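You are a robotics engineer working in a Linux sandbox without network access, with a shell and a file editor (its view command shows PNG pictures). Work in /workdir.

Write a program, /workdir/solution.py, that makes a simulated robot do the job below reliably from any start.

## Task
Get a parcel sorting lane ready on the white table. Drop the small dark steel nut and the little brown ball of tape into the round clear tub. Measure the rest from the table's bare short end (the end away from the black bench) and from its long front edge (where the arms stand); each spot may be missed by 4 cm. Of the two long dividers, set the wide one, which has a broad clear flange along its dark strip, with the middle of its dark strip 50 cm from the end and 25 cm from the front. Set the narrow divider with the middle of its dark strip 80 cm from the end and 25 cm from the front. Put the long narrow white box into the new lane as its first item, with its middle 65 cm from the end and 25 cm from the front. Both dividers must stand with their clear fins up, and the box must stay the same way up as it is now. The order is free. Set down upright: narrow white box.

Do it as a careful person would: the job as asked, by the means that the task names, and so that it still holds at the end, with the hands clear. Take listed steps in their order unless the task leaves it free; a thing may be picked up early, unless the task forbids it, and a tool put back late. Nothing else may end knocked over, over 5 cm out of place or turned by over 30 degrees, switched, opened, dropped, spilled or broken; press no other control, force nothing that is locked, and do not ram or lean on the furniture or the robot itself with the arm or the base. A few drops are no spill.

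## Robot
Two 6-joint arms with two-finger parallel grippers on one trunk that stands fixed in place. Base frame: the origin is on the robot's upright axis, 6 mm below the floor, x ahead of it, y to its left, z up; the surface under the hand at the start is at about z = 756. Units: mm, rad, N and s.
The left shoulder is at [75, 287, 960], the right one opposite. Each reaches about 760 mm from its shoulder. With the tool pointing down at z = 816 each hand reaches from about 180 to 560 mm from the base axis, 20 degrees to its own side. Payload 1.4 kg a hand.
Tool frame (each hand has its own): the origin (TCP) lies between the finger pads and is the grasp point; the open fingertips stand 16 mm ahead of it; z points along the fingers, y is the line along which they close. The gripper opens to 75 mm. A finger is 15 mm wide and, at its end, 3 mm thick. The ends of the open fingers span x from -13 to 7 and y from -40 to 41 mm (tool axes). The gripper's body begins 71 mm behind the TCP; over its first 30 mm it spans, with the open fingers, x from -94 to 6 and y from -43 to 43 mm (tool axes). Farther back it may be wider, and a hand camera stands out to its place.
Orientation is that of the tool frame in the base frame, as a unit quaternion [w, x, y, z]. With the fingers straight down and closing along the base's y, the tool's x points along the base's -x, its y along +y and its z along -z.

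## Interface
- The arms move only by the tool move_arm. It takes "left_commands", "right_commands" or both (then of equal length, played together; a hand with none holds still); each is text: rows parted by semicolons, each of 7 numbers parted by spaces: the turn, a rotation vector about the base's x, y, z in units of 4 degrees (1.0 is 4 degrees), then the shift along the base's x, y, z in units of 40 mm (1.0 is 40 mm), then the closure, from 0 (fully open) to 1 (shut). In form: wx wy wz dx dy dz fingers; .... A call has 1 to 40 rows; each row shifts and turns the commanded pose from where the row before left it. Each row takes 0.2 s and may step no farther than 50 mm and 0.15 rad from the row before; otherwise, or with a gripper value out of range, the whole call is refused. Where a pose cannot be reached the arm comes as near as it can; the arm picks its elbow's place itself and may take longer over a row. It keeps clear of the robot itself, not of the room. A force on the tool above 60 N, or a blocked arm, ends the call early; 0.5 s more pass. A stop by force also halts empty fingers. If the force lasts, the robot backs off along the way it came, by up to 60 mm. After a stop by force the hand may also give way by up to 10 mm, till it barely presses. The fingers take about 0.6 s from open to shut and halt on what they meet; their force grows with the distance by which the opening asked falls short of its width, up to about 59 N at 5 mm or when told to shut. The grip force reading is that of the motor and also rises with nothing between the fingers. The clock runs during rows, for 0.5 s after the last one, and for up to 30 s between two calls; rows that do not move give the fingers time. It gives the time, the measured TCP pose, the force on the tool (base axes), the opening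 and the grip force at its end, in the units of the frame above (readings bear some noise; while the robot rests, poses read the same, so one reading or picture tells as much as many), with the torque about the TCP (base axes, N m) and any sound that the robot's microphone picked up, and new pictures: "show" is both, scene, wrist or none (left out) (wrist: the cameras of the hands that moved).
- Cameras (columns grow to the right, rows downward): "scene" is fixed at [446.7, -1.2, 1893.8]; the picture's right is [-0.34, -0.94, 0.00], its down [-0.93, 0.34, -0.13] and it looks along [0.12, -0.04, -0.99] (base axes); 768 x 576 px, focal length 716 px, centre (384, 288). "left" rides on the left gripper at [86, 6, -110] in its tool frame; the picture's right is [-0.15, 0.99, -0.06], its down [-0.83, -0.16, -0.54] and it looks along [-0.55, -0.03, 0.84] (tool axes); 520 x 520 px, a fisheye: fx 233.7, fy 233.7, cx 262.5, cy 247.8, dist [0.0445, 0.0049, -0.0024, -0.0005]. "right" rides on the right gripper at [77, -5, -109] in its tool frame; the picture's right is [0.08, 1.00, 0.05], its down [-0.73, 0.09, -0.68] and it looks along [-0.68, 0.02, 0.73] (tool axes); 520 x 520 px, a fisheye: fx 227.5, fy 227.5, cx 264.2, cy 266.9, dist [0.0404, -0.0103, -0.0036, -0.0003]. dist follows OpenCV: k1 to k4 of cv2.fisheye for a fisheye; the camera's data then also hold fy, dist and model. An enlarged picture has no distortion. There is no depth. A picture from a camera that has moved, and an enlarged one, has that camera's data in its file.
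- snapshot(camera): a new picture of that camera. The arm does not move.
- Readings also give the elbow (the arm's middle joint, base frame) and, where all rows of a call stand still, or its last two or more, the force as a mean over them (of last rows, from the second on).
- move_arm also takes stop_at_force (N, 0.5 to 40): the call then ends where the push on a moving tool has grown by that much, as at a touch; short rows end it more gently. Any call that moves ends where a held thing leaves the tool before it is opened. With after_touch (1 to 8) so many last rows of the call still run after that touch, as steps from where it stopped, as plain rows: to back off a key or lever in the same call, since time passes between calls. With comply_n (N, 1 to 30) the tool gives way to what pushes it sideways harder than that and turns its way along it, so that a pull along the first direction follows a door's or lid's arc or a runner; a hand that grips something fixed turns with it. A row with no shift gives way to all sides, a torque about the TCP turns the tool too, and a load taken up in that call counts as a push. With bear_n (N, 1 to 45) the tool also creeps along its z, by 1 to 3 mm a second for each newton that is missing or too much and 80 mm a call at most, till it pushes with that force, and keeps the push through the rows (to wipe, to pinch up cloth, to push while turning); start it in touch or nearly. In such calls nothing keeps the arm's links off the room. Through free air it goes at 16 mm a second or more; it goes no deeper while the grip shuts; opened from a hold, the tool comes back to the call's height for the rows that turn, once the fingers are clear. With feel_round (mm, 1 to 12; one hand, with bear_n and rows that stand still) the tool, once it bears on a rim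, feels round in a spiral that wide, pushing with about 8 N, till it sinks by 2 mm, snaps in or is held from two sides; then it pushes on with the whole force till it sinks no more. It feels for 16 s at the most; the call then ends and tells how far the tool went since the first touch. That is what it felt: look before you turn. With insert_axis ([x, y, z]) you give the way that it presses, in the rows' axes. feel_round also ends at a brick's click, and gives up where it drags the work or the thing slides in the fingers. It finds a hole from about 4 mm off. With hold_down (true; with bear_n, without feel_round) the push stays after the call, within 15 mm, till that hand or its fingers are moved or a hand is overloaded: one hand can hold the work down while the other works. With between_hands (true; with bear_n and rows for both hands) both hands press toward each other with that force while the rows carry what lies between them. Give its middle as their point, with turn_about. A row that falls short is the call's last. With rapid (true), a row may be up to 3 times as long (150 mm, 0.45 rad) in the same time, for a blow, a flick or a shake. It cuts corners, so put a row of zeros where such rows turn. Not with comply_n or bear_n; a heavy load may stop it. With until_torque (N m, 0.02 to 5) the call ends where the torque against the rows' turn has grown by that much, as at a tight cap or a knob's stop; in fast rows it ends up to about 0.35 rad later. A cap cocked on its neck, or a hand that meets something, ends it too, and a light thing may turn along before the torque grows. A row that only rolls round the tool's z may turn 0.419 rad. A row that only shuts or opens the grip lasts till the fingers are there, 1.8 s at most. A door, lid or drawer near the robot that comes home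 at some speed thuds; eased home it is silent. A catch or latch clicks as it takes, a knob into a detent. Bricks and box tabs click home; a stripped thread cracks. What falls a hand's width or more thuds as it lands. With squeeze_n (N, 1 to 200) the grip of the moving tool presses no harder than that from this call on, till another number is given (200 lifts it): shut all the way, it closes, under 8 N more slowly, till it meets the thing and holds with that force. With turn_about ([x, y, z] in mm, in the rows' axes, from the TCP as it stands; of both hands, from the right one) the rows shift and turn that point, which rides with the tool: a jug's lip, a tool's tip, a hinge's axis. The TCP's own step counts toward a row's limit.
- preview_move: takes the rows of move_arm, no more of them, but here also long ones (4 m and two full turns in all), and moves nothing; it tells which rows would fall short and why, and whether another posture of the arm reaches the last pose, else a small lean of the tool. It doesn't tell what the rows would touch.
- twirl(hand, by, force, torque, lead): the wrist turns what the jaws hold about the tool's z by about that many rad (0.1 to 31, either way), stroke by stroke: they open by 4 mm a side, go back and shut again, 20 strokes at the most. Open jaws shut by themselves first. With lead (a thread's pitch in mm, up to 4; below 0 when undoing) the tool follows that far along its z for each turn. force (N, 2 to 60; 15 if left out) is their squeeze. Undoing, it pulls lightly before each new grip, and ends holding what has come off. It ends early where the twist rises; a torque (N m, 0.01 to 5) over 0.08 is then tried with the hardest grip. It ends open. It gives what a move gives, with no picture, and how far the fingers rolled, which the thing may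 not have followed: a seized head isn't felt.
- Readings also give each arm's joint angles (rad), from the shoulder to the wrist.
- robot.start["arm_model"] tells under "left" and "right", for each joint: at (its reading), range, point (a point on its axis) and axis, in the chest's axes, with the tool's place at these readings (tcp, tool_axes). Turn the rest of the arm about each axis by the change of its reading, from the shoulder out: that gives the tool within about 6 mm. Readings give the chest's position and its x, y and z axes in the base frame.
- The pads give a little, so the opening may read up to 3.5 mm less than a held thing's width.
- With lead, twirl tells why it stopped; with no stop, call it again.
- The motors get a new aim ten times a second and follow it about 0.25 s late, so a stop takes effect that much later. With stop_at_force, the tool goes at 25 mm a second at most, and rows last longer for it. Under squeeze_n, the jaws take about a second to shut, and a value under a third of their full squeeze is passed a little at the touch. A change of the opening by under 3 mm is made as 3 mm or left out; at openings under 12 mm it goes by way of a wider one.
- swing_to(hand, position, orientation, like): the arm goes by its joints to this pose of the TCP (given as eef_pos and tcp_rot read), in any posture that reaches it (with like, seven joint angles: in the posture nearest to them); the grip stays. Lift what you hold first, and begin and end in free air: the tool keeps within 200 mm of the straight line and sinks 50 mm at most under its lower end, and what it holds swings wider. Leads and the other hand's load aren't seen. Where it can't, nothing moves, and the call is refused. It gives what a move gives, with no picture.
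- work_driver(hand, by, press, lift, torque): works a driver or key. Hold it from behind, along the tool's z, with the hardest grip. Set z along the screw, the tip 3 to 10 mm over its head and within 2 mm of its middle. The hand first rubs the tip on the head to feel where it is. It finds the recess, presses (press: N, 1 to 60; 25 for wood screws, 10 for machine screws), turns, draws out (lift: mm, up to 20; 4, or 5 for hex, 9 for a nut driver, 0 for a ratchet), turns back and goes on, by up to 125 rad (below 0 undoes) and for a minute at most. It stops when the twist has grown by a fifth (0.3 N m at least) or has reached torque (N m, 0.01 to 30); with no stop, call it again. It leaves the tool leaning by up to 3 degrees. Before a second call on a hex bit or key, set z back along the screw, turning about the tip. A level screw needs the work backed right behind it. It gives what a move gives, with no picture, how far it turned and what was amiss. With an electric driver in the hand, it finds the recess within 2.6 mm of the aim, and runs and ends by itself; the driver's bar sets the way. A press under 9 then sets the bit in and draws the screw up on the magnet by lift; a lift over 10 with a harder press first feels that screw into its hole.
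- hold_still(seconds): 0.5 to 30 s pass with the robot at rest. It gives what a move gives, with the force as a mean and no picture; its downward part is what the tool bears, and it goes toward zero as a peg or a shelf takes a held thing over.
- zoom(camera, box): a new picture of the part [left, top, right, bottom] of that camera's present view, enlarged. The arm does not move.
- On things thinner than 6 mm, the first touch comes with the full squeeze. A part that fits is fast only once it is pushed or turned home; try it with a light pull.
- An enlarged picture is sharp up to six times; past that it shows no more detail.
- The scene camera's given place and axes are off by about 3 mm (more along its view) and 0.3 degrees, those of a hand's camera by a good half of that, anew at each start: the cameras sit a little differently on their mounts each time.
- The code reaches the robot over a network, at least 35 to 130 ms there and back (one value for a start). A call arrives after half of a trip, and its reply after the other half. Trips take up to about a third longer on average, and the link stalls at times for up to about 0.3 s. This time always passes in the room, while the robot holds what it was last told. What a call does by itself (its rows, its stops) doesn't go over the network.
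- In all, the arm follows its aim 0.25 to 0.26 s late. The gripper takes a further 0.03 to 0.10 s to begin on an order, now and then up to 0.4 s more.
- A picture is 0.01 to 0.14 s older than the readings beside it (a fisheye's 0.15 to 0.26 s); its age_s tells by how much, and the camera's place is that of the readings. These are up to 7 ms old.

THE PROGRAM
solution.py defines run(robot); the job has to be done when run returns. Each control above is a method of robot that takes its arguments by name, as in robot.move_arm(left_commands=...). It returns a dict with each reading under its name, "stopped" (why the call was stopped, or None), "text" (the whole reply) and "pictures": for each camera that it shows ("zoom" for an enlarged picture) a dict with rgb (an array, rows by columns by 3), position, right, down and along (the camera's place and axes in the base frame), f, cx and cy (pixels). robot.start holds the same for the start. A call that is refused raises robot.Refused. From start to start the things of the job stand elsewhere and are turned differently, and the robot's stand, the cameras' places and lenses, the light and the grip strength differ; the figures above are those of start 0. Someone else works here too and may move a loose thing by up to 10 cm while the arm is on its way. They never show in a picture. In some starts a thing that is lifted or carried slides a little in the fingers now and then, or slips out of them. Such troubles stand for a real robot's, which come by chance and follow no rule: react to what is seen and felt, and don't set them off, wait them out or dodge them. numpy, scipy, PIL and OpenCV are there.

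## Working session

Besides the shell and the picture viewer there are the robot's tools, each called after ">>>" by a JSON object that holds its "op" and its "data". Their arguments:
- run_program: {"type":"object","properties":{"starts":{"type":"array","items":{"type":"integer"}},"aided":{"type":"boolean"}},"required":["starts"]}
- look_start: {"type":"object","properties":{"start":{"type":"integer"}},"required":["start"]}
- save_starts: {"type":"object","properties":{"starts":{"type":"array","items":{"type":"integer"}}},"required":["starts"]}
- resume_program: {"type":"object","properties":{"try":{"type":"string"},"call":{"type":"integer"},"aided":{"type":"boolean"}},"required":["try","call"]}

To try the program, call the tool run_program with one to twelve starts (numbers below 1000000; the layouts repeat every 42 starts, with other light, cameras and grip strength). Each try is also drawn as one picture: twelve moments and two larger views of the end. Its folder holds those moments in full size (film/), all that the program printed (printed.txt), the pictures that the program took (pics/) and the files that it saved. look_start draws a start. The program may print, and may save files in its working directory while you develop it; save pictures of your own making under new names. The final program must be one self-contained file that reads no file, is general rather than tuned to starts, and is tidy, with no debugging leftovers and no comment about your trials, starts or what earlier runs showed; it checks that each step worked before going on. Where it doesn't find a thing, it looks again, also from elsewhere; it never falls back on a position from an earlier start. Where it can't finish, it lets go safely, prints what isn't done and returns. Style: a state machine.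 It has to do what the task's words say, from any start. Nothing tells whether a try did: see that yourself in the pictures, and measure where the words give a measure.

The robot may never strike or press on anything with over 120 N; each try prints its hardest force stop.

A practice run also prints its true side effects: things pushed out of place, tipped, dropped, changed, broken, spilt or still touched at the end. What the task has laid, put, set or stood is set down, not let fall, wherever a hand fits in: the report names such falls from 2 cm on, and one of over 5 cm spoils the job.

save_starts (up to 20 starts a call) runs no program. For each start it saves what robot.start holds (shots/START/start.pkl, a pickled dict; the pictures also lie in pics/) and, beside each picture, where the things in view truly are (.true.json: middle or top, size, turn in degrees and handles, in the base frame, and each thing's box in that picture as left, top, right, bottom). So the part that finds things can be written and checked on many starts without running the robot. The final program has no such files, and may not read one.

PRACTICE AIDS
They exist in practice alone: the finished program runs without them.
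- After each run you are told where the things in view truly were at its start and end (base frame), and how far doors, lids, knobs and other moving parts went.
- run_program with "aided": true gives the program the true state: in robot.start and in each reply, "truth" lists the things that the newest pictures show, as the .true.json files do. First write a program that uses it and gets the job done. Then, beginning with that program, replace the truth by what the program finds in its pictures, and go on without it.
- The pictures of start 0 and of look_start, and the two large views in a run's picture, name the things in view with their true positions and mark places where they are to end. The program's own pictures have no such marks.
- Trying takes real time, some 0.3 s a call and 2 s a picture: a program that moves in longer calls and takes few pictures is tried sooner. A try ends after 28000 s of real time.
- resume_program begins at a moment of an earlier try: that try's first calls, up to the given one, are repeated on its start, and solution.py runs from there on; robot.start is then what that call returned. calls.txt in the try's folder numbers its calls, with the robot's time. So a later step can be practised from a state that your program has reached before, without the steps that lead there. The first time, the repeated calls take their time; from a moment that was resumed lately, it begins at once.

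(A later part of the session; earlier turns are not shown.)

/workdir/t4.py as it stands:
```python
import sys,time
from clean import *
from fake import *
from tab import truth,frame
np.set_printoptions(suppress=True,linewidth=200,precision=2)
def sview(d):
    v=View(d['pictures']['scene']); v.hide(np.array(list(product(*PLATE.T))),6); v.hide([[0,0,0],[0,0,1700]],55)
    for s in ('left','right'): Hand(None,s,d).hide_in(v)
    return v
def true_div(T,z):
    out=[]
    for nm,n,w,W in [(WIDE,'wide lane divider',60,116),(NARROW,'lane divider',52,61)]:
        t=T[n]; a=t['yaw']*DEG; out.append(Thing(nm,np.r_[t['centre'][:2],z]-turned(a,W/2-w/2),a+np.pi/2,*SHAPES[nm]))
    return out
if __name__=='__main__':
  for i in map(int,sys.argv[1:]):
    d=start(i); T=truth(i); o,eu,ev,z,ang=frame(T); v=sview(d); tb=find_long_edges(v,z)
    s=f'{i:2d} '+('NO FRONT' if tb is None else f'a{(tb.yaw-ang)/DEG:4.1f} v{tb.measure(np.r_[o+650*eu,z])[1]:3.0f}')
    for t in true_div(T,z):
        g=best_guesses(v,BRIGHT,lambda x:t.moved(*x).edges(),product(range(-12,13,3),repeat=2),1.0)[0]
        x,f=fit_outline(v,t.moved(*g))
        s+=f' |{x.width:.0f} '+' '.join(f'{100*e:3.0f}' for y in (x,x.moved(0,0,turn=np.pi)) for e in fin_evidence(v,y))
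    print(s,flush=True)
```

```bash
cd /workdir && cat src/4_planning.py debug.py
```

```text
# ---------------------------------------------------------------- planning

OPENINGS = {NUT: 42.0, WAD: 60.0, WIDE: 44.0, NARROW: 44.0, BOX: FULL_OPENING}
LOW_LIFT, HIGH_LIFT = 22.0, 72.0
FIN_GRIP_HEIGHT = 32.0
BOX_GRIP_DEPTH = 14.0
FIRM_ROLL, FIRM_LEAN = 10 * DEG, 30 * DEG


def plate_obstacle(table):
    """The robot's shoulder plate, as if it stood on the table."""
    length, width, _ = PLATE[1] - PLATE[0]
    level = table.corner[2]
    return Thing("plate", np.r_[PLATE.mean(0)[:2], level], 0.0, length, width, PLATE[1, 2] - level)


def room_at(points, obstacles):
    return np.min([obstacle.distance(points) for obstacle in obstacles], axis=0)


def hand_room(position, frame, opening, obstacles):
    balls = hand_balls(opening)
    return (room_at(position + balls[:, :3] @ frame.T, obstacles) - balls[:, 3]).min()


def tightness(room, ample):
    """0 with ample room, 1 with none, and more with an overlap."""
    return (np.maximum(ample - room, 0) / ample) ** 2


def repeats(frame, tried):
    """How many of the tried tool frames are much the same as this one."""
    return sum(np.trace(frame @ other.T) > 1 + 2 * np.cos(12 * DEG) for other in tried)


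def best_reach(hand, points, opening, obstacles, tried=()):
    """(cost, position, frame) of the easiest way to have the fingertips at one of the points."""
    options = []
    swings, leans = range(-90, 91, 15), range(0, 46, 5)
    for (rank, point), swing, lean in product(enumerate(points), swings, leans):
        frame = tool_frame(hand.azimuth(point) + swing * DEG, lean * DEG)
        position = point - frame @ [0, 0, TIP_AHEAD - 3]
        cost = (0.04 * rank + abs(swing) / 500 + (lean / 45) ** 2 + 0.2 * repeats(frame, tried)
                + 1.5 * tightness(hand.slack(position, frame), 30)
                + 2 * tightness(hand_room(position, frame, opening, obstacles), 25))
        options.append((cost, position, frame))
    return min(options, key=lambda option: option[0])


@dataclass(frozen=True)
class Grasp:
    """A hold on a divider's fin or across the box."""
    hand: Hand
    turn: float         # of the hand's heading against the thing: 0 or pi
    back: float         # from the thing's middle, against the heading
    lean: float
    roll: float

    def is_firm(self):
        """Rolled or leant farther, the fingers hold by their corners only."""
        return abs(self.roll) < FIRM_ROLL and self.lean < FIRM_LEAN

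    def effort(self, thing):
        """What it costs to hold the thing so, as mm of path."""
        return (300 + (self.lean / DEG) ** 2 / 8 + 40 * abs(self.roll / DEG)
                + 400 * (self.back / (45 if thing.name == BOX else 120)) ** 2)

    def pose(self, thing):
        if thing.name == BOX:
            left, up = 0.0, thing.height - BOX_GRIP_DEPTH
        else:
            left, up = -thing.width / 2 - FIN_GAP[thing.name], FIN_GRIP_HEIGHT
        return (thing.point(-self.back * np.cos(self.turn), left, up),
                tool_frame(thing.yaw + self.turn, self.lean, self.roll))


def all_grasps(hands, thing):
    if thing.name == BOX:
        backs, far_backs, rolls = (-20, 0, 20, 40), (20, 40, 65), (0, -8, 8, -15, 15, -22, 22)
    else:
        backs, far_backs, rolls = (-80, -40, 0, 40, 80, 120), (120, 160), (0,)
    stances = [*product(backs, (0, 15, 28)), *product(far_backs, (38, 46))]
    return [Grasp(hand, turn, back, lean * DEG, roll * DEG)
            for hand, turn, (back, lean), roll in product(hands, (0, np.pi), stances, rolls)]


@dataclass
class Carry:
    """One hold on a thing, and the places that it goes through, from the first to the last."""
    grasp: Grasp
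    places: list
    lifts: np.ndarray


class Planner:
    """Finds the way of one thing over the table, on a grid of places and turns round it."""
    STEP, TURN, CELL = 16.0, 6 * DEG, 4.0

    def __init__(self, table, hands, thing, others, lift, tried):
        self.table, self.thing, self.lift, self.tried = table, thing, lift, tried
        self.plate = plate_obstacle(table)
        self.obstacles = [*others, self.plate]
        self.charts = {}
        origin = table.measure(thing.centre)
        self.axes = [start + self.STEP * np.arange(min(round((low - start) / self.STEP), 0),
                                                   max(round((high - start) / self.STEP), 0) + 1)
                     for start, low, high in zip(origin, (440, 70), (1120, 470))]
        self.axes.append(thing.yaw + np.arange(0, 2 * np.pi - 0.01, self.TURN))
        self.shape = tuple(len(axis) for axis in self.axes)
        from_end, from_front, yaw = map(np.ravel, np.meshgrid(*self.axes, indexing="ij"))
        self.places = replace(thing, centre=table.point(from_end, from_front), yaw=yaw)
        self.start = self.node_of(thing)
        ahead, left = thing.footprint()
        foot = np.c_[ahead, left, 0 * ahead, 0 * ahead][::2]
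        self.ground_room = self.room_for(foot, others)
        self.room = self.room_for(foot + [0, 0, lift, 0], others)
        self.plate_room = self.room_for(foot, [self.plate])
        headroom = PLATE[0, 2] - table.corner[2] - thing.height
        if lift > LOW_LIFT or headroom < 5:
            self.room = np.minimum(self.room, self.plate_room)
            self.lifts = np.full(len(self.room), lift)
        else:   # it may duck under the plate
            self.lifts = np.minimum(lift, max(headroom - 10, 4) + self.plate_room.clip(0))
        self.grasps = all_grasps(hands, thing)
        self.firm_grasps = [grasp for grasp in self.grasps if grasp.is_firm()]

    def place(self, nodes):
        return replace(self.thing, centre=self.places.centre[nodes], yaw=self.places.yaw[nodes])

    def way_from(self, place):
        return np.hypot(norm(self.places.centre - place.centre),
                        wrap(self.places.yaw - place.yaw) * self.thing.length / 3)

    def node_of(self, place):
        return int(self.way_from(place).argmin())

    def room_for(self, balls, obstacles):
        """The room round balls (ahead, left, up, radius) that ride with the thing, at each node."""
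        room = np.full(self.shape, np.inf)
        for ahead, left, up, radius in balls:
            height = 8 * round(up / 8)
            key = (height, *(obstacle.name for obstacle in obstacles))
            if key not in self.charts:
                points = self.table.point(np.arange(0, 1700, self.CELL)[:, None],
                                          np.arange(-500, 1100, self.CELL), height)
                self.charts[key] = room_at(points, obstacles)
            inward, along, _ = turned(self.axes[2] - self.table.yaw, ahead, left).T
            rows = np.rint((self.axes[0][:, None, None] + along) / self.CELL).astype(int)
            columns = np.rint((self.axes[1][:, None] + inward + 500) / self.CELL).astype(int)
            room = np.minimum(room, self.charts[key][rows, columns] - radius)
        return room.ravel()

    def strain(self, grasp, place):
        """What it costs to take or leave the thing at this place; infinite if it can't be done."""
        pose = grasp.pose(place)
        slack = grasp.hand.slack(*pose)
        if slack < 4 or grasp.hand.slack(*drawn_back(*pose)) < 4:
            return np.inf
        room = hand_room(*pose, OPENINGS[place.name], self.obstacles)
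        return 400 * (tightness(slack, 35) + tightness(room, 20)) if room > 0 else np.inf

    def failures(self, grasp):
        return repeats(grasp.pose(self.thing)[1], self.tried)

    def suited(self, grasps, places, count):
        """The best of the grasps that work at each of the places, with their costs."""
        options = []
        for grasp in grasps:
            cost = grasp.effort(self.thing) + 200 * self.failures(grasp)
            for place in places:
                cost += self.strain(grasp, place) if cost < np.inf else 0
            if cost < np.inf:
                options.append((cost, grasp))
        chosen = []
        for cost, grasp in sorted(options, key=lambda option: option[0]):
            kinds = [(other.hand, other.turn) for _, other in chosen]
            if kinds.count((grasp.hand, grasp.turn)) < count:
                chosen.append((cost, grasp))
        return chosen

    def weights(self, grasp, passable):
        """The cost of a mm of path at each node, held so; infinite where it can't go."""
        weights = 1 + 6 * tightness(self.room, 45) + 4 * (self.plate_room < 10)
        weights[~passable] = np.inf
        if grasp is None:
            return weights
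        position, frame = grasp.pose(replace(self.thing, centre=self.lift / 2 * UP, yaw=0.0))
        balls = hand_balls(self.thing.width if self.thing.name == BOX else 0.0)
        balls[:, :3] = position + balls[:, :3] @ frame.T
        room = self.room_for(balls, self.obstacles)
        near = norm((self.places.centre - grasp.hand.shoulder)[:, :2]) < 640 + abs(grasp.back)
        nodes = np.flatnonzero(passable & near & (room > 0))
        slack = np.zeros(len(room))
        slack[nodes] = grasp.hand.slack(*grasp.pose(self.place(nodes))) if len(nodes) else 0
        weights += 6 * tightness(room, 35) + 3 * tightness(slack, 30)
        weights += (grasp.roll / FIRM_ROLL) ** 2
        return np.where(slack > 0, weights, np.inf)

    def routes(self, weights, end_costs):
        """The least cost from each node to an end, and the next node on that way."""
        count = len(weights)
        index = np.pad(np.arange(count).reshape(self.shape), ((1, 1), (1, 1), (0, 0)),
                       constant_values=count)
        weights = np.r_[weights, np.inf]
        nodes = np.flatnonzero(weights < np.inf)
        ends = nodes[end_costs[nodes] < np.inf]
        links = [(np.full(len(ends), count), ends, end_costs[ends] + 1)]
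        sizes = np.array([self.STEP, self.STEP, self.TURN * self.thing.length / 3])
        for step in list(product((-1, 0, 1), repeat=3))[14:]:
            beside = np.roll(index, step, (0, 1, 2))[1:-1, 1:-1].ravel()[nodes]
            costs = (weights[nodes] + weights[beside]) / 2 * norm(sizes * step)
            links.append((nodes[costs < np.inf], beside[costs < np.inf], costs[costs < np.inf]))
        rows, columns, costs = map(np.concatenate, zip(*links))
        graph = coo_matrix((costs, (rows, columns)), shape=(count + 1, count + 1)).tocsr()
        totals, following = dijkstra(graph, False, count, return_predecessors=True)
        return totals[:-1], following

    def plan(self, goals):
        """A Carry to one of the goals (cost, place), or to where a firm hold can take over."""
        ends = {self.node_of(place): (cost, place)
                for cost, place in sorted(goals, key=lambda goal: -goal[0])}
        end_costs = np.full(len(self.room), np.inf)
        end_costs[list(ends)] = [cost for cost, _ in ends.values()]
        # Near a tight start or goal, the thing may be as close to others as it is there.
        needed = np.min([self.room[node] - 3 + 0.15 * self.way_from(self.place(node))
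                         for node in (self.start, *ends)], axis=0)
        passable = self.room > np.minimum(needed, 14)
        if self.routes(self.weights(None, passable), end_costs)[0][self.start] == np.inf:
            return None
        trusted = [grasp for grasp in self.firm_grasps if self.failures(grasp) < 2]
        options = self.carries(trusted, passable, end_costs, ends)
        if not options:
            relay_costs = self.relay_costs(passable, end_costs, ends)
            options = (self.carries(self.grasps, passable, relay_costs)
                       or self.carries(self.grasps, passable, end_costs, ends))
        return min(options, key=lambda option: option[0])[1] if options else None

    def carries(self, grasps, passable, end_costs, ends=None):
        """(cost, Carry) for the likeliest grasps that get the thing to an end in one hold."""
        if ends:
            likely = [option for _, place in ends.values()
                      for option in self.suited(grasps, [self.thing, place], 2)]
        else:
            likely = self.suited(grasps, [self.thing], 3)
        options = []
        for grasp, cost in {grasp: cost for cost, grasp in likely}.items():
            totals, following = self.routes(self.weights(grasp, passable), end_costs)
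            if totals[self.start] == np.inf:
                continue
            nodes = [self.start, self.start]
            while following[nodes[-1]] < len(totals):
                nodes.append(following[nodes[-1]])
            places = [self.place(node) for node in nodes]
            if ends:
                places[-1] = ends[nodes[-1]][1]
            options.append((cost + totals[self.start], Carry(grasp, places, self.lifts[nodes])))
        return options

    def relay_costs(self, passable, end_costs, ends):
        """What is left to do from each node, were the thing set down there for another hold."""
        relay = np.full(len(end_costs), np.inf)
        for _, place in ends.values():
            for cost, grasp in self.suited(self.firm_grasps, [place], 2):
                weights = self.weights(grasp, passable)
                relay = np.minimum(relay, cost + 200 * weights + self.routes(weights, end_costs)[0])
        relay[(self.ground_room < 20) | (self.way_from(self.thing) < 30)] = np.inf
        return relay


def goals_for(table, thing, obstacles, spot, play):
    """(cost, place) of the best place near a spot, for each way round, along the table's end."""
    goals = []
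    ahead, left = thing.footprint()
    offsets = np.linspace(-play, play, 9)
    for yaw in (table.yaw, table.yaw + np.pi):
        options = []
        for along, inward in product(offsets, offsets):
            place = replace(thing, centre=table.point(spot[0] + along, spot[1] + inward), yaw=yaw)
            room = room_at(place.point(ahead, left, LOW_LIFT), obstacles).min()
            if room > -35 and np.hypot(along, inward) <= play:
                options.append((along ** 2 + inward ** 2 + 1200 * tightness(room, 16), place))
        goals += sorted(options, key=lambda option: option[0])[:1]
    return goals


import time as _t
np.set_printoptions(suppress=True, linewidth=200, precision=1)
_LOG = []
def _d(*a):
    _LOG.append(' '.join(str(x) for x in a))
_print = print
def print(*a):
    _d('>>', *a)
    if not str(a[0]).startswith(('Taking', 'Picking')) and ': done' not in str(a[0]): _print(*a)
def _wrap(owner, name, after):
    f = owner[name] if isinstance(owner, dict) else getattr(owner, name)
    def g(*a, **k):
        r = f(*a, **k); after(r, *a, **k); return r
    owner.__setitem__(name, g) if isinstance(owner, dict) else setattr(owner, name, g)
_FITS = []
_VIEWS = []
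_wrap(globals(), 'fit_edges', lambda r, *a, **k: _FITS.append(r))
def _sup(n): return [f'{f.matched.sum()}/{f.seen.sum()}' for f in _FITS[-n:]]
def _keep(tag, view, *a):
    v = dict(view.__dict__); v['log'] = cv2.imencode('.png', (np.exp(v['log']) - 8).round().astype(np.uint8))[1]; v['hidden'] = cv2.imencode('.png', v['hidden'])[1]
    _VIEWS.append((tag, v, [dict(x.__dict__) if hasattr(x, '__dict__') else x for x in a])); return f'[v{len(_VIEWS)-1}]'
_wrap(Hand, 'follow', lambda r, h, poses, *a, **k: _d('   follow', h.side[0], len(poses), poses[-1][0], 'err', h.position - poses[-1][0], rotation_vector(h.frame @ poses[-1][1].T) / DEG, 'w', h.opening, 'F', h.reading('force'), 'REACH' if 'reach' in h.readings['text'] else ''))
_wrap(Hand, 'nudge', lambda r, h, s, *a, **k: _d('   nudge', s[2], h.position, 'F', h.reading('force')))
_wrap(Hand, 'set_fingers', lambda r, h, o, *a, **k: _d('   fingers', o, '->', h.opening, h.reading('finger_force'), h.position))
_wrap(Hand, 'reading_errors', lambda r, h, v, e: _d('  calib', h.side, None if r is None else r / ([DEG] * 3 + [1] * 3), max((int(f.matched.sum()), int(f.seen.sum())) for f in _FITS[-15:]), _keep('calib', v, e, h.position, h.frame, h.side)))
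_wrap(Hand, 'measure_camera_shifts', lambda r, h, v: _d('  camshift', h.side, r, _sup(1)))
_wrap(globals(), 'find_close', lambda r, v, t: _d('  close', t.name, None if r is None else (r.centre - t.centre, round((r.yaw - t.yaw) / DEG, 1), round(r.width, 1)), _sup(3), _keep('close', v, t)))
_wrap(globals(), 'find_spot', lambda r, v, t, reach: v.fisheye is not None and _d('  spot', t.name, None if r is None else r.centre - t.centre, _keep('spot', v, t, reach)))
_wrap(globals(), 'find_again', lambda r, v, t: (r is None or norm(r.centre - t.centre) > 6) and _d('  again', t.name, None if r is None else r.centre - t.centre, _sup(1), _keep('again', v, t)))
def _state(j):
    return ' '.join(f"{n[:5]}{j.table.measure(t.centre).round()}{wrap(t.yaw - j.table.yaw) / DEG:.0f}" for n, t in j.things.items()) + f' tub:{sorted(j.in_tub)}'
_wrap(Job, 'survey', lambda r, j: _d(' survey', j.hands[0].readings['time_s'], _state(j)))
_wrap(Job, 'calibrate', lambda r, j: _d(' table', j.table.corner, round(j.table.yaw / DEG, 2), round(j.table.depth), j.table.end_found))
def _chosen(r, j):
    if r is State.GRASP:
        g = j.plan.grasp; _d(' plan', j.name, g.hand.side, 'turn', round(g.turn), 'back', g.back, 'lean', round(g.lean / DEG), 'roll', round(g.roll / DEG), 'n', len(j.plan.places), 'to', j.table.measure(j.plan.places[-1].centre), 'lift', j.plan.lifts.min(), j.plan.lifts.max())
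_wrap(Job, 'choose', _chosen)
def run(robot):
    import pickle, traceback
    t0 = _t.process_time()
    j = Job(robot)
    try: j.run()
    except Exception: print(traceback.format_exc()[-700:])
    _print(_state(j), list(j.tries.values()), f'cpu {_t.process_time() - t0:.0f}')
    open('log.txt', 'w').write('\n'.join(_LOG).replace('np.float64', '').replace('array', '') + '\n')
    pickle.dump(_VIEWS, open('views.pkl', 'wb'))
```

```bash
cd /workdir && cat src/5_job.py; cat score.py
```

```text
# ---------------------------------------------------------------- the job

SQUEEZES = {NUT: 20, WAD: 10, WIDE: 200, NARROW: 200, BOX: 10}
HELD_WIDTHS = {NUT: (4, 20), WAD: (8, 44), WIDE: (1, 7), NARROW: (1, 7), BOX: (48, 74.3)}
AIMS = (0, 0, 5, -5)        # how far beyond a small thing the fingers go, from miss to miss
PLAY = 18.0                 # how far off its spot a thing may be planned, to clear another
PARKING = [(875, 390), (875, 430), (830, 390), (800, 110)]  # for a divider that is in the way
GOOD_MISS = 17.0            # as measured; this leaves a margin for the cameras' errors
MOST_TRIES = 10             # at one thing
MOST_SEARCHES = 3           # that find nothing
MOST_SETBACKS = 30


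class State(Enum):
    LOCATE = auto()
    CALIBRATE = auto()
    SURVEY = auto()
    SEARCH = auto()
    CHOOSE = auto()
    PINCH = auto()
    DROP = auto()
    GRASP = auto()
    CARRY = auto()
    SET_DOWN = auto()
    RECOVER = auto()
    FINISH = auto()
    END = auto()


class Job:
    """Each state is the method of its name, which returns the next state."""

    def __init__(self, robot):
        self.robot = robot
        readings = dict(robot.start)
        self.hands = [Hand(robot, side, readings) for side in ("left", "right")]
        self.table = Table(TABLE_HEIGHT_GUESS * UP, 0.0)
        self.things, self.planned_miss = {}, {}
        self.dropped, self.in_tub = set(), set()
        self.out_of_sight = set()           # what only a hand's camera has found
        self.tries = dict.fromkeys([NUT, WAD, WIDE, BOX, NARROW], 0)
        self.tried = {name: [] for name in self.tries}      # tool frames that got no hold
        self.searches = self.setbacks = 0
        self.restart = State.LOCATE         # where to go on after a setback
        # The step under way: with what, which hand and plan, and the pose in which it took hold.
        self.name = self.hand = self.plan = self.hold = None

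    def run(self):
        state = State.LOCATE
        while state is not State.END:
            try:
                state = getattr(self, state.name.lower())()
            except (Setback, self.robot.Refused) as trouble:
                print(f"{state.name}: {trouble}")
                self.setbacks += 1
                state = State.RECOVER if self.setbacks < MOST_SETBACKS + 5 else State.FINISH

    # ---- looking

    @property
    def level(self):
        return self.table.corner[2]

    def others(self, name):
        return [thing for thing in self.things.values() if thing.name != name]

    def missing(self):
        names = [name for name in SHAPES if name not in self.things and name not in self.in_tub]
        return names if self.table.end_found else names + ["table's bare end"]

    def overview(self):
        """A picture by the scene camera, with the robot masked."""
        view = View(self.robot.snapshot(camera="scene")["pictures"]["scene"])
        view.hide(list(product(*PLATE.T)), 6)
        view.hide([[0, 0, 0], [0, 0, 1700]], 55)
        for hand in self.hands:
            hand.hide_in(view)
        return view

    def aloft(self, hand, azimuth, radius):
        return np.r_[hand.shoulder[:2], self.level] + turned(azimuth, radius, 0, TRAVEL_HEIGHT)

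    def park(self, *hands):
        """Swing arms aside, out of each other's way and the scene camera's."""
        for hand in hands:
            azimuth = hand.sign * (88 * DEG + max(hand.sign * self.table.yaw, 0))
            position = self.aloft(hand, azimuth, 235) + 20 * UP
            if norm(position - hand.position) > 40:
                hand.travel(position, tool_frame(azimuth), position[2])

    def look_down(self, hand, azimuth, radius):
        """A picture by a hand's camera from high over the table."""
        self.park(*(other for other in self.hands if other is not hand))
        position = self.aloft(hand, azimuth, radius)
        heading = azimuth + np.clip(self.table.yaw - azimuth, -0.5, 0.5)
        hand.travel(position, tool_frame(heading, 12 * DEG), position[2])
        view = hand.look()
        for y in np.arange(PLATE[0, 1], PLATE[1, 1], 61):
            view.hide(list(product(PLATE[:, 0], (y, y + 61), PLATE[:, 2])), 10)
        return view

    def views_from_elsewhere(self):
        for hand, swing in product(self.hands[::-1], (-35, 0, 35)):
            yield self.look_down(hand, self.table.yaw + swing * DEG, 420 - 70 * self.searches)

    def find_missing(self, view):
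        if {WIDE, NARROW} & set(self.missing()):
            self.things.update((thing.name, thing) for thing in find_dividers(view, self.table))
        dividers = [thing for thing in self.things.values() if thing.name in FLANGE]
        if dividers and not self.table.end_found:
            start = min(self.table.measure(divider.centre)[0] for divider in dividers) - 150
            self.table = find_bare_end(view, self.table, start) or self.table
        for name, finder in ((BOX, find_box), (TUB, find_tub)):
            if name in self.missing() and (thing := finder(view, self.table, self.others(name))):
                self.things[name] = thing
        tub = self.things.get(TUB)
        for name in (WAD, NUT):
            if name not in self.missing():
                continue
            thing = find_small(view, self.table, name, self.others(TUB))
            if tub and not thing and name in self.dropped:
                thing = find_spot(view, Thing(name, tub.centre, 0.0, *SHAPES[name]), tub.width / 2)
            if tub and thing and tub.distance(thing.centre) < 0:
                self.in_tub.add(name)
            elif thing:
                self.things[name] = thing

    def locate(self):
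        """Find the table and what is on it."""
        self.table = find_long_edges(self.overview(), self.level) or self.table
        self.park(*self.hands)
        for view in chain((self.overview() for _ in range(2)), self.views_from_elsewhere()):
            if table := find_long_edges(view, self.level):
                self.table, self.things = table, {}
                self.find_missing(view)
                return State.CALIBRATE
        print("The table is not to be seen.")
        return State.FINISH

    def calibrate(self):
        """Match each hand's camera to the scene camera; that also gives the table's height."""
        landmarks = [thing for thing in self.things.values() if thing.name in (WIDE, NARROW, TUB)]
        errors = []
        for hand in self.hands:
            found = []
            for inward, radius in ((35, 430), (20, 320), (0, 400), (50, 380), (-20, 400)):
                view = self.look_down(hand, self.table.yaw - hand.sign * inward * DEG, radius)
                edges = [thing.edges_from(view.origin) for thing in landmarks]
                values = hand.reading_errors(view, joined([self.table.edges(), *edges]))
                if values is not None:
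                    found.append(values)
                if len(found) == 3:
                    break
            if not found:
                print(f"The {hand.side} arm's readings could not be checked.")
            errors.append(np.median(found or [np.zeros(6)], axis=0))
        # All that was found slides along the scene camera's rays to the table's true height.
        camera = np.array(self.robot.start["pictures"]["scene"]["position"])
        part = np.mean(errors, axis=0)[5] / (self.level - camera[2])
        self.table.corner += part * (camera - self.table.corner)
        for thing in self.things.values():
            thing.centre += part * (camera - thing.centre)
        for hand, values in zip(self.hands, errors):
            hand.wrist_errors = values[:3]
            hand.usual_shift = values[3:] + part * (camera - self.table.middle())
        self.restart = State.SURVEY
        return State.SURVEY

    def survey(self):
        """With both arms aside, see where everything is now."""
        for hand in self.hands:
            hand.shift = hand.usual_shift.copy()
        self.park(*self.hands)
        view = self.overview()
        self.things = {name: found for name, thing in self.things.items()
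                       if (found := find_again(view, thing))}
        if TUB not in self.things:
            self.in_tub.clear()
        self.find_missing(view)
        self.out_of_sight = set(self.missing())
        return State.SEARCH if self.missing() and self.searches < MOST_SEARCHES else State.CHOOSE

    def search(self):
        """Look for what is missing with the hands' cameras, from several places."""
        print("Looking for the", " and the ".join(self.missing()))
        for view in self.views_from_elsewhere():
            self.find_missing(view)
            if not self.missing():
                self.park(*self.hands)
                return State.CHOOSE
        self.searches += 1
        return State.SURVEY

    def expect_unmoved(self):
        if self.tries[self.name] > MOST_TRIES - 3:     # by now, go by the hand's camera alone
            return
        view = self.overview()
        for name in self.things.keys() - self.out_of_sight:
            thing = self.things[name]
            found = find_again(view, thing)
            leeway = [35 if name in FLANGE else 18, 15, 15]     # the arm may hide a divider's end
            if found is None or norm(thing.local(found.centre) / leeway) > 1:
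                raise Setback(f"the {name} is not where it was")

    # ---- deciding

    def miss(self, thing):
        return norm(self.table.measure(thing.centre) - SPOTS[thing.name])

    def is_done(self, name, allowed=None):
        if name not in SPOTS:
            return name in self.in_tub
        if name not in self.things or not self.table.end_found:
            return False
        thing = self.things[name]
        allowed = allowed or max(GOOD_MISS, self.planned_miss.get(name, 0) + 6)
        return self.miss(thing) < allowed and abs(wrap(thing.yaw - self.table.yaw, np.pi)) < 8 * DEG

    def choose(self):
        """Pick the first thing that is not done and can be worked on."""
        if self.setbacks >= MOST_SETBACKS:
            return State.FINISH
        for name, tries in self.tries.items():
            if self.is_done(name) or name not in self.things or tries >= MOST_TRIES:
                continue
            if name not in SPOTS and TUB in self.things:
                self.tries[name] += 1
                self.name = name
                self.hand = min(self.hands, key=lambda hand: self.pinch_pose(hand)[0]
                                + self.drop_pose(hand)[0])
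                return State.PINCH
            if name in SPOTS and self.table.end_found and (plan := self.plan_for(name)):
                self.tries[name] += 1
                end = plan.places[-1]
                self.name, self.hand, self.plan = end.name, plan.grasp.hand, plan
                self.planned_miss[end.name] = self.miss(end) if self.miss(end) < PLAY + 1 else 0
                return State.GRASP
        return State.FINISH

    def pinch_pose(self, hand):
        return best_reach(hand, [self.things[self.name].point(up=4)], OPENINGS[self.name],
                          self.others(self.name) + [plate_obstacle(self.table)],
                          self.tried[self.name])

    def drop_pose(self, hand):
        """As low in the tub as the hand fits; over its near side, if the arm gets no farther."""
        tub = self.things[TUB]
        heights = np.arange(28, 101, 8.0)
        nearer = np.interp(heights, [tub.height, heights[-1]], [0, 0.28 * tub.width])
        points = tub.centre + turned(hand.azimuth(tub.centre), -nearer, 0, heights)
        wall = replace(tub, height=tub.height + 6, hollow=True)     # the arm may hang lower
        obstacles = [wall if thing is tub else thing for thing in self.others(self.name)]
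        return best_reach(hand, points, SHAPES[self.name][1] + 12,
                          obstacles + [plate_obstacle(self.table)])

    def route(self, thing, others, spot, lift, choosy=True):
        goals = goals_for(self.table, thing, others, spot, PLAY)
        if choosy:
            goals = [goal for goal in goals if goal[0] < min(cost for cost, _ in goals) + 700]
        if not goals:
            return None
        planner = Planner(self.table, self.hands, thing, others, lift, self.tried[thing.name])
        return planner.plan(goals)

    def plan_for(self, name):
        """The next carry toward a thing's spot: low if it can be, after making way if need be."""
        thing, others = self.things[name], self.others(name)
        return (self.route(thing, others, SPOTS[name], LOW_LIFT) or self.make_way(thing)
                or self.route(thing, others, SPOTS[name], HIGH_LIFT)
                or self.route(thing, others, SPOTS[name], LOW_LIFT, choosy=False))

    def make_way(self, thing):
        """A carry of the narrow divider that lets the box pass its end."""
        if thing.name != BOX or NARROW not in self.things or self.tries[BOX] > MOST_TRIES / 2:
            return None
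        rest = [other for other in self.others(BOX) if other.name != NARROW]
        for spot in PARKING:
            plan = self.route(self.things[NARROW], self.others(NARROW), spot, LOW_LIFT)
            if plan and self.route(thing, rest + plan.places[-1:], SPOTS[BOX], LOW_LIFT):
                return plan
        return None

    # ---- taking hold and letting go

    def approach(self, position, frame):
        """Come over a pose, see that nothing has been moved meanwhile, and go down to it."""
        print(f"Taking the {self.name} with the {self.hand.side} hand.")
        self.tried[self.name].append(frame)
        self.hand.asked_opening = OPENINGS[self.name]
        self.hand.travel(position, frame, self.level + TRAVEL_HEIGHT)
        self.expect_unmoved()
        self.hand.settle(position, frame, tries=2)

    def take_hold(self):
        hand = self.hand
        hand.set_fingers(0, SQUEEZES[self.name])
        for _ in range(2):
            if hand.opening > HELD_WIDTHS[self.name][1]:    # the fingertips may drag
                hand.nudge(3 * UP)
                hand.set_fingers(0, SQUEEZES[self.name])
        self.expect_held()
        self.tried[self.name].clear()
        self.hold = hand.position, hand.frame

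    def is_held(self):
        least, most = HELD_WIDTHS[self.name]
        return least < self.hand.opening < most

    def expect_held(self):
        if not self.is_held():
            raise Setback(f"the fingers, {self.hand.opening} mm apart, do not hold the {self.name}")

    def let_go(self):
        hand = self.hand
        hand.unload()
        hand.set_fingers(OPENINGS[self.name], SQUEEZES[self.name])
        self.hold = None
        start = hand.position, hand.frame
        for rise in (HOVER / 2, HOVER + 15):
            hand.follow([drawn_back(*start, rise)], 12)

    # ---- the nut and the ball of tape

    def sight(self, reach):
        """Set the arm's readings right by where its camera sees the small thing."""
        thing = self.things[self.name]
        seen = find_spot(self.hand.look(), thing, reach)
        if seen is None:
            del self.things[self.name]
            raise Setback(f"the hand's camera does not see the {self.name}")
        self.hand.shift += thing.centre - seen.centre

    def pinch(self):
        """Set the open fingertips on the table to both sides of the thing, and shut them."""
        hand = self.hand
        _, position, frame = self.pinch_pose(hand)
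        position -= AIMS[len(self.tried[self.name]) % len(AIMS)] * frame[:, 0]
        self.approach(*drawn_back(position, frame))
        self.sight(35)
        for _ in range(4):
            hand.settle(position + 30 * UP, frame, tries=3)
            hand.follow([(position + 8 * UP, frame)], 10)
            hand.follow([(position, frame)], 5)
            hand.touch_down(position[2])
            error = self.level - hand.lowest_tip()
            if abs(error) > 18:
                raise Setback("the fingers came down on something")
            hand.shift[2] += error
            self.sight(30)
            if norm((hand.position - position)[:2] @ frame[:2, :2] / [4, 8]) < 1:
                break
        self.take_hold()
        del self.things[self.name]
        hand.follow([drawn_back(*self.hold)], 15)
        return State.DROP

    def come_over_tub(self):
        """Bring the hand over the tub, set right by its own camera if that finds the rim."""
        hand = self.hand
        for looks_left in (2, 1, 0):
            tub = self.things[TUB]
            hand.travel(*self.drop_pose(hand)[1:], self.level + tub.height + 65)
            self.expect_held()
            if seen := find_close(hand.look(), tub):
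                hand.shift[:2] += (tub.centre - seen.centre)[:2]
                return
            if looks_left:
                self.park(hand)
                self.things[TUB] = find_tub(self.overview(), self.table, self.others(TUB)) or tub
                if self.things[TUB] is tub:
                    raise Setback("the tub is not to be seen")
                if norm(self.things[TUB].centre - tub.centre) > 12:
                    self.in_tub.clear()

    def drop(self):
        hand = self.hand
        hand.shift[:2] = hand.usual_shift[:2]
        self.come_over_tub()
        _, position, frame = self.drop_pose(hand)
        rise = self.level + self.things[TUB].height + 45 - position[2]
        above = hand.eased(*drawn_back(position, frame, rise))
        hand.follow([above], 15)
        hand.settle(position, frame, across=6, within=8, tries=2, pace=12)
        self.dropped.add(self.name)
        self.expect_held()
        hand.set_fingers(hand.opening + 16)
        self.hold = None
        hand.follow([above], 15)
        return State.SURVEY

    # ---- the dividers and the box

    def line_up(self, thing):
        """Bring the open fingers right over their place; the thing as the hand's camera sees it."""
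        hand = self.hand
        across = np.clip((FULL_OPENING - thing.width) / 2 - 5, 1, 2.5) if thing.name == BOX else 2.5
        for look in range(4):
            seen = find_close(hand.look(), thing)
            if seen is None:
                raise Setback(f"the hand's camera does not see the {thing.name}")
            error = thing.centre - seen.centre
            thing = replace(thing, yaw=seen.yaw)
            if thing.name == BOX:
                thing.height, error[2] = thing.height - error[2], 0
            hand.shift += error
            position, frame = drawn_back(*self.plan.grasp.pose(thing), 42)
            if look and abs((position - hand.position) @ frame[:, 1]) < across + 1.5:
                break
            hand.settle(position, frame, across, within=7, tries=5, pace=12)
        return thing

    def grasp(self):
        hand, thing = self.hand, self.things[self.name]
        self.approach(*drawn_back(*self.plan.grasp.pose(thing)))
        thing = self.line_up(thing)
        position, frame = self.plan.grasp.pose(thing)
        hand.reach_in(position, frame, across=1.5 if thing.name == BOX else 6)
        hand.settle(position, frame, across=2, within=5, tries=2, pace=8)
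        self.expect_unmoved()
        self.take_hold()
        self.plan.places[0] = thing
        return State.CARRY

    def held_pose(self, place, lift):
        """The tool's pose that has the held thing at a place, so far over the table."""
        start, (position, frame) = self.plan.places[0], self.hold
        turn = rotation((place.yaw - start.yaw) * UP)
        return place.centre + turn @ (position - start.centre) + lift * UP, turn @ frame

    def keeping_hold(self, move, *poses, **options):
        """Make a move.  A box that swings into line with slanted fingers reads as a slip."""
        try:
            move(*poses, **options)
        except Slip:
            self.hand.set_fingers(0, SQUEEZES[self.name])
            if self.plan.grasp.is_firm() or not self.is_held():
                raise
            move(*poses, **options)
        self.expect_held()

    def carry(self):
        hand, places, lifts = self.hand, self.plan.places, self.plan.lifts
        poses = [self.held_pose(place, lift) for place, lift in zip(places, lifts)]
        if hand.slack(*poses[0]) < 12:
            poses[0] = drawn_back(*self.hold, lifts[0])
        pace = 15 if self.name == BOX else 24
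        self.keeping_hold(hand.settle, *poses[0], across=5, within=7, pace=10)
        for first in range(2, len(poses), 5):
            self.things[self.name] = places[first]
            self.keeping_hold(hand.follow, poses[first:first + 5], pace=pace)
        self.things[self.name] = places[-1]
        self.keeping_hold(hand.settle, *poses[-1], tries=3, pace=10)
        return State.SET_DOWN

    def set_down(self):
        position, frame = self.held_pose(self.plan.places[-1], 0)
        for lift in (self.plan.lifts[-1] / 2 - 2, -4):
            if self.hand.push < LIGHT_PUSH:     # a thing that has slid in the fingers lands early
                self.hand.follow([(position + lift * UP, frame)], 6)
        self.hand.touch_down(position[2])
        self.let_go()
        return State.SURVEY

    # ---- when something has gone wrong, and at the end

    def recover(self):
        """Set down what is still held, free the fingers, and look at everything again."""
        hand, hold, self.hold = self.hand, self.hold, None
        if hold:
            hand.set_fingers(0, SQUEEZES[self.name])
        if hold and self.is_held():
            if self.name not in SPOTS:      # back to where it lay
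                hand.travel(*hold, self.level + TRAVEL_HEIGHT)
                hand.settle(*drawn_back(*hold, 20), tries=2)
            hand.touch_down(hold[0][2])
        if hand and hand.position[2] < self.level + TRAVEL_HEIGHT - 40:
            self.let_go()
        return self.restart

    def finish(self):
        for name in self.tries:
            report = "done" if self.is_done(name, ALLOWED_MISS) else "NOT DONE"
            if name in self.missing():
                report += ", not found"
            elif name in SPOTS and self.table.end_found:
                report += f", {self.miss(self.things[name]):.0f} mm from its spot"
            print(f"{name}: {report}")
        return State.END


def run(robot):
    Job(robot).run()
"""usage: score.py 'start wx wy wyaw bx by nx ny nyaw' ...  (true end places as the run reports them)"""
import sys
from t4 import *
for a in sys.argv[1:]:
    i,wx,wy,wa,bx,by,nx,ny,na,*lane=map(float,a.split())
    T={'third lane':{'top':[*lane[:2],0]},'second lane':{'top':[*lane[2:],0]}} if lane else truth(int(i))
    o,eu,ev,z,ang=frame(T); tb=Table(np.r_[o,0],ang)
    P=[np.r_[wx,wy,0]-turned(wa*DEG,28),np.r_[bx,by,0],np.r_[nx,ny,0]-turned(na*DEG,4.5)]
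    E=[tb.measure(p)-SPOTS[n] for p,n in zip(P,(WIDE,BOX,NARROW))]
    print(int(i),*[e.round() for e in E],'max',round(max(map(norm,E))))
```

>>> {"op": "run_program", "data": {"starts": [87,153,107,133,111,129]}}

```text
start 87: the program ran to its end; ended at 374 s after 224 calls; force stops 0; side effects: none; picture: runs/021_start87/film.png
truly, at the start (base frame, mm): clear tub middle [631.0, -422.0, 792.0], turned -108.0 degrees; tape wad middle [411.0, -158.0, 765.0], turned -86.0 degrees; wide lane divider middle [486.0, 85.0, 779.0], turned -98.0 degrees; third lane top [570.0, -161.0, 756.0], turned -86.0 degrees; narrow white box middle [641.0, 343.0, 797.0], turned 92.0 degrees; second lane edge top [491.0, -26.0, 756.0], turned -86.0 degrees; lane divider middle [527.0, 235.0, 779.0], turned -86.0 degrees; second lane top [591.0, 122.0, 756.0], turned -86.0 degrees
truly, at the end (base frame, mm): steel nut middle [614.0, -404.0, 762.0], turned 154.0 degrees; clear tub middle [631.0, -422.0, 792.0], turned -108.0 degrees; tape wad middle [649.0, -402.0, 769.0], turned -123.0 degrees; wide lane divider middle [518.0, -162.0, 779.0], turned -86.0 degrees; third lane top [570.0, -161.0, 756.0], turned -86.0 degrees; narrow white box middle [506.0, 2.0, 797.0], turned 94.0 degrees; lane divider middle [495.0, 150.0, 779.0], turned -86.0 degrees; second lane top [591.0, 122.0, 756.0], turned -86.0 degrees
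wide [510. 252.]0 narro[800. 251.]-0 white[648. 251.]0 tub[215. 348.]-4 tub:['ball of tape', 'steel nut'] [1, 1, 1, 2, 1] cpu 28

start 153: the program ran to its end; ended at 359 s after 223 calls; force stops 0; side effects: none; picture: runs/021_start153/film.png
truly, at the start (base frame, mm): steel nut middle [595.0, -88.0, 761.0], turned -52.0 degrees; clear tub middle [600.0, -308.0, 794.0], turned -85.0 degrees; tape wad middle [638.0, -31.0, 767.0], turned 91.0 degrees; wide lane divider middle [625.0, 108.0, 781.0], turned -88.0 degrees; third lane top [534.0, -169.0, 758.0], turned -84.0 degrees; narrow white box middle [525.0, 417.0, 801.0], turned 155.0 degrees; second lane edge top [449.0, -37.0, 758.0], turned -84.0 degrees; lane divider middle [546.0, 233.0, 781.0], turned -84.0 degrees; second lane top [542.0, 114.0, 758.0], turned -84.0 degrees
truly, at the end (base frame, mm): steel nut middle [585.0, -300.0, 765.0], turned -76.0 degrees; clear tub middle [600.0, -308.0, 794.0], turned -85.0 degrees; tape wad middle [609.0, -330.0, 767.0], turned 159.0 degrees; wide lane divider middle [480.0, -181.0, 781.0], turned -84.0 degrees; third lane top [534.0, -169.0, 758.0], turned -84.0 degrees; narrow white box middle [463.0, -7.0, 801.0], turned 97.0 degrees; second lane edge top [449.0, -37.0, 758.0], turned -84.0 degrees; lane divider middle [444.0, 144.0, 781.0], turned -84.0 degrees; second lane top [542.0, 114.0, 758.0], turned -84.0 degrees
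wide [499. 248.]-0 narro[803. 249.]-0 white[647. 250.]0 tub[333. 354.]-6 tub:['ball of tape', 'steel nut'] [1, 1, 2, 1, 1] cpu 28

start 107: the program ran to its end; ended at 376 s after 234 calls; force stops 0; side effects: none; picture: runs/021_start107/film.png
truly, at the start (base frame, mm): steel nut middle [646.0, -81.0, 748.0], turned 155.0 degrees; clear tub middle [613.0, -270.0, 780.0], turned -49.0 degrees; tape wad middle [328.0, -33.0, 754.0], turned 175.0 degrees; wide lane divider middle [418.0, 125.0, 768.0], turned -98.0 degrees; third lane top [573.0, -178.0, 744.0], turned -86.0 degrees; narrow white box middle [443.0, 404.0, 788.0], turned 132.0 degrees; second lane edge top [494.0, -43.0, 744.0], turned -86.0 degrees; lane divider middle [463.0, 272.0, 768.0], turned -86.0 degrees; second lane top [594.0, 104.0, 744.0], turned -86.0 degrees
truly, at the end (base frame, mm): clear tub middle [613.0, -270.0, 780.0], turned -49.0 degrees; tape wad middle [646.0, -256.0, 756.0], turned 97.0 degrees; wide lane divider middle [526.0, -131.0, 768.0], turned 94.0 degrees; third lane top [573.0, -178.0, 744.0], turned -86.0 degrees; narrow white box middle [512.0, -13.0, 788.0], turned 94.0 degrees; lane divider middle [501.0, 138.0, 768.0], turned -86.0 degrees; second lane top [594.0, 104.0, 744.0], turned -86.0 degrees
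wide [502. 260.]180 narro[803. 253.]-0 white[647. 254.]-0 tub[384. 338.]-4 tub:['ball of tape', 'steel nut'] [1, 1, 2, 2, 1] cpu 30

start 133: the program ran to its end; ended at 365 s after 224 calls; force stops 0; side effects: none; picture: runs/021_start133/film.png
truly, at the start (base frame, mm): steel nut middle [656.0, -136.0, 746.0], turned -28.0 degrees; clear tub middle [691.0, -356.0, 783.0], turned 171.0 degrees; tape wad middle [516.0, -139.0, 754.0], turned 147.0 degrees; wide lane divider middle [543.0, 66.0, 767.0], turned -71.0 degrees; third lane top [561.0, -167.0, 743.0], turned -86.0 degrees; narrow white box middle [662.0, 391.0, 786.0], turned 16.0 degrees; second lane edge top [481.0, -32.0, 743.0], turned -86.0 degrees; lane divider middle [587.0, 234.0, 767.0], turned -86.0 degrees; second lane top [580.0, 115.0, 743.0], turned -86.0 degrees
truly, at the end (base frame, mm): steel nut middle [658.0, -367.0, 751.0], turned -92.0 degrees; clear tub middle [691.0, -356.0, 783.0], turned 171.0 degrees; tape wad middle [681.0, -335.0, 759.0], turned 72.0 degrees; wide lane divider middle [510.0, -169.0, 767.0], turned -86.0 degrees; third lane top [561.0, -167.0, 743.0], turned -86.0 degrees; narrow white box middle [500.0, -6.0, 786.0], turned 94.0 degrees; second lane edge top [481.0, -32.0, 743.0], turned -86.0 degrees; lane divider middle [501.0, 146.0, 767.0], turned -86.0 degrees; second lane top [580.0, 115.0, 743.0], turned -86.0 degrees
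wide [506. 252.]-0 narro[797. 266.]-0 tub[278. 418.]-5 white[643. 254.]-180 tub:['ball of tape', 'steel nut'] [1, 1, 1, 2, 1] cpu 30

start 111: the program ran to its end; ended at 396 s after 246 calls; force stops 0; side effects: none; picture: runs/021_start111/film.png
truly, at the start (base frame, mm): steel nut middle [595.0, -88.0, 761.0], turned -52.0 degrees; clear tub middle [600.0, -308.0, 794.0], turned -85.0 degrees; tape wad middle [638.0, -32.0, 767.0], turned 92.0 degrees; wide lane divider middle [625.0, 108.0, 781.0], turned -88.0 degrees; third lane top [534.0, -169.0, 758.0], turned -84.0 degrees; narrow white box middle [525.0, 417.0, 801.0], turned 155.0 degrees; second lane edge top [449.0, -37.0, 758.0], turned -84.0 degrees; lane divider middle [546.0, 233.0, 781.0], turned -84.0 degrees; second lane top [542.0, 114.0, 758.0], turned -84.0 degrees
truly, at the end (base frame, mm): steel nut middle [649.0, -299.0, 769.0], turned -87.0 degrees; clear tub middle [600.0, -308.0, 794.0], turned -85.0 degrees; tape wad middle [600.0, -302.0, 771.0], turned 91.0 degrees; wide lane divider middle [482.0, -181.0, 781.0], turned -84.0 degrees; third lane top [534.0, -169.0, 758.0], turned -84.0 degrees; narrow white box middle [455.0, -5.0, 801.0], turned 96.0 degrees; lane divider middle [445.0, 142.0, 781.0], turned -84.0 degrees; second lane top [542.0, 114.0, 758.0], turned -84.0 degrees
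PINCH: the fingers, 0.0 mm apart, do not hold the steel nut
wide [500. 250.]-0 narro[801. 251.]0 white[650. 235.]-1 tub[334. 354.]-6 tub:['ball of tape', 'steel nut'] [2, 1, 2, 1, 1] cpu 30

start 129: the program ran to its end; ended at 389 s after 233 calls; force stops 0; side effects: none; picture: runs/021_start129/film.png
truly, at the start (base frame, mm): clear tub middle [631.0, -422.0, 792.0], turned -108.0 degrees; tape wad middle [410.0, -158.0, 765.0], turned -86.0 degrees; wide lane divider middle [486.0, 85.0, 779.0], turned -98.0 degrees; third lane top [570.0, -161.0, 756.0], turned -86.0 degrees; narrow white box middle [642.0, 343.0, 797.0], turned 92.0 degrees; second lane edge top [491.0, -26.0, 756.0], turned -86.0 degrees; lane divider middle [527.0, 235.0, 779.0], turned -86.0 degrees; second lane top [591.0, 121.0, 756.0], turned -86.0 degrees
truly, at the end (base frame, mm): steel nut middle [616.0, -419.0, 766.0], turned 167.0 degrees; clear tub middle [631.0, -422.0, 792.0], turned -108.0 degrees; tape wad middle [631.0, -414.0, 768.0], turned -109.0 degrees; wide lane divider middle [515.0, -160.0, 779.0], turned -86.0 degrees; third lane top [570.0, -161.0, 756.0], turned -86.0 degrees; narrow white box middle [506.0, -1.0, 797.0], turned 94.0 degrees; lane divider middle [501.0, 149.0, 779.0], turned -86.0 degrees; second lane top [591.0, 121.0, 756.0], turned -86.0 degrees
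wide [512. 249.]0 narro[798. 259.]-0 white[647. 251.]180 tub[216. 348.]-4 tub:['ball of tape', 'steel nut'] [1, 1, 1, 2, 1] cpu 29
```

```bash
cd /workdir && python score.py '87 518 -162 -86 506 2 495 150 -86 570 -161 591 122' '153 480 -181 -84 463 -7 444 144 -84 534 -169 542 114' '107 526 -131 94 512 -13 501 138 -86 573 -178 594 104' '133 510 -169 -86 500 -6 501 146 -86 561 -167 580 115' '111 482 -181 -84 455 -5 445 142 -84 534 -169 542 114' '129 515 -160 -86 506 -1 501 149 -86 570 -161 591 121'; for s in 87 111; do grep -E "camshift" runs/021_start$s/log.txt | cut -c1-120 | head -8; done; grep -n -E "spot|fingers|nudge|PINCH" runs/021_start111/log.txt | head -40 | cut -c1-140
```

```text
87 [11. -2.] [-3. -3.] [-0. -4.] max 11
153 [ 2. -5.] [-1. -2.] [ 6. -4.] max 7
107 [2. 6.] [-1.  0.] [ 5. -1.] max 7
133 [10. -1.] [-5.  1.] [ 1. 14.] max 14
111 [ 2. -3.] [  2. -10.] [ 4. -3.] max 10
129 [13. -5.] [-6. -3.] [-2.  2.] max 14
  camshift left [([-1.5, -1.7, -0.9]), ([-1.3, -1.7, -0.8])] ['24/24']
  camshift left [([-1.5, -2.2, -0.9]), ([-1.3, -2.2, -0.8])] ['24/24']
  camshift left [([-1.5, -1.8, -0.9]), ([-1.1, -1.8, -0.7])] ['22/24']
  camshift right [([-2.8,  1.4, -1.7]), ([-2.8,  1.4, -1.7])] ['24/24']
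  camshift right [([-2.8,  1.2, -1.7]), ([-3. ,  1.2, -1.8])] ['24/24']
  camshift right [([-3. ,  1.4, -1.8]), ([-3. ,  1.4, -1.8])] ['24/24']
  camshift left [] ['16/24']
  camshift left [] ['18/24']
  camshift left [([-0.6, -0.3, -0.4]), ([-0.4, -0.3, -0.3])] ['24/24']
  camshift left [([ 0.2, -0.3,  0.1]), ([ 0.4, -0.3,  0.3])] ['24/24']
  camshift left [] ['20/24']
  camshift right [([-1.1,  0.5, -0.7]), ([-1.1,  0.5, -0.7])] ['24/24']
  camshift right [([-1.3,  0.6, -0.8]), ([-1.3,  0.6, -0.8])] ['24/24']
  camshift right [([-1.5,  0.3, -0.9]), ([-1.5,  0.3, -0.9])] ['23/24']
  camshift left [([-0. , -0.6, -0. ]), ([-0.4, -0.6, -0.3])] ['24/24']
  camshift left [([-0. , -0.3, -0. ]), ([-0.4, -0.3, -0.3])] ['24/24']
28:  spot steel nut [-5.8  6.2  0. ] [v6]
33:   nudge -5.0 [587.2 -86.1 775.4] F [ 1.6 -0.6  6.3]
34:   nudge -5.0 [587.3 -86.1 775.3] F [ 0.7 -0.4  8. ]
35:   nudge -5.0 [587.3 -86.1 775. ] F [-0.3 -1.1 10.1]
36:   nudge -5.0 [587.3 -86.  774.5] F [-2.2 -1.8 10. ]
37:   nudge 19.800000000000068 [587.3 -86.1 775.7] F [ 0.3 -0.1  5.2]
38:  spot steel nut [1.7 0.7 0. ] [v7]
39:   fingers 0 -> 0.0 41.7 [589.7 -84.4 769.3]
40:>> PINCH: the fingers, 0.0 mm apart, do not hold the steel nut
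41:   fingers 42.0 -> 41.6 0.0 [590.1 -84.4 770.4]
52:  spot steel nut [0.9 2.2 0. ] [v9]
56:   nudge -5.0 [526.4 -77.1 774.4] F [4.4 2.6 6.5]
57:   nudge -5.0 [526.4 -77.  774.1] F [3.6 2.7 9.3]
58:   nudge -5.0 [526.4 -76.9 773.8] F [3.9 2.7 9.8]
59:   nudge -5.0 [526.2 -76.7 773.4] F [ 3.4  1.8 11.4]
60:   nudge 19.700000000000045 [526.4 -76.9 774.7] F [4.6 2.5 5.3]
61:  spot steel nut [-5.5 -2.1  0. ] [v10]
66:   nudge -5.0 [527.2 -77.4 769.1] F [-3.7 -1.9  2.6]
67:   nudge -5.0 [527.1 -77.1 768.8] F [-5.3 -1.1  4.1]
68:   nudge -5.0 [527.2 -76.9 768.7] F [-4.6 -2.   5.8]
69:   nudge 10.700000000000045 [527.  -77.2 769.3] F [-4.2 -2.3  2.7]
70:  spot steel nut [-0.2  1.   0. ] [v11]
71:   fingers 0 -> 12.2 19.2 [528.1 -76.5 769.3]
79:   fingers 28.2 -> 28.2 0.1 [ 594.8 -304.7  793.8]
88:  spot ball of tape [15.1  9.7  0. ] [v13]
92:   nudge -5.0 [634.2 -33.1 776.6] F [-1.2 -0.2  4.2]
93:   nudge -5.0 [635.3 -32.3 776.4] F [ 1.1 -0.4  5. ]
94:   nudge -5.0 [636.1 -32.  776.1] F [-8.2 -3.5  6.8]
95:   nudge -5.0 [638.6 -30.9 775.7] F [-6.3 -3.4  8.2]
96:   nudge 19.699999999999932 [638.8 -30.9 777.5] F [4.5 1.7 3.5]
97:  spot ball of tape [-21.1  -6.6   0. ] [v14]
103:   nudge -5.0 [632.2 -33.9 767.7] F [-7.4 -3.   2.9]
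104:   nudge -5.0 [633.3 -33.1 767.6] F [-3.1 -0.5  3.8]
105:   nudge -5.0 [634.5 -32.5 767. ] F [-9.5 -4.8  5.2]
106:   nudge 14.5 [634.1 -32.6 768.3] F [-4.9 -1.9  1. ]
107:  spot ball of tape [0. 0. 0.] [v15]
108:   fingers 0 -> 17.6 13.0 [632.5 -33.5 768.1]
116:   fingers 33.3 -> 33.3 0.1 [ 591.9 -304.4  790.8]
135:   fingers 0 -> 2.6 54.0 [583.8  99.9 782.9]
145:   nudge -5.0 [427.7 -94.6 784.9] F [-1.4  1.2  3.3]
```

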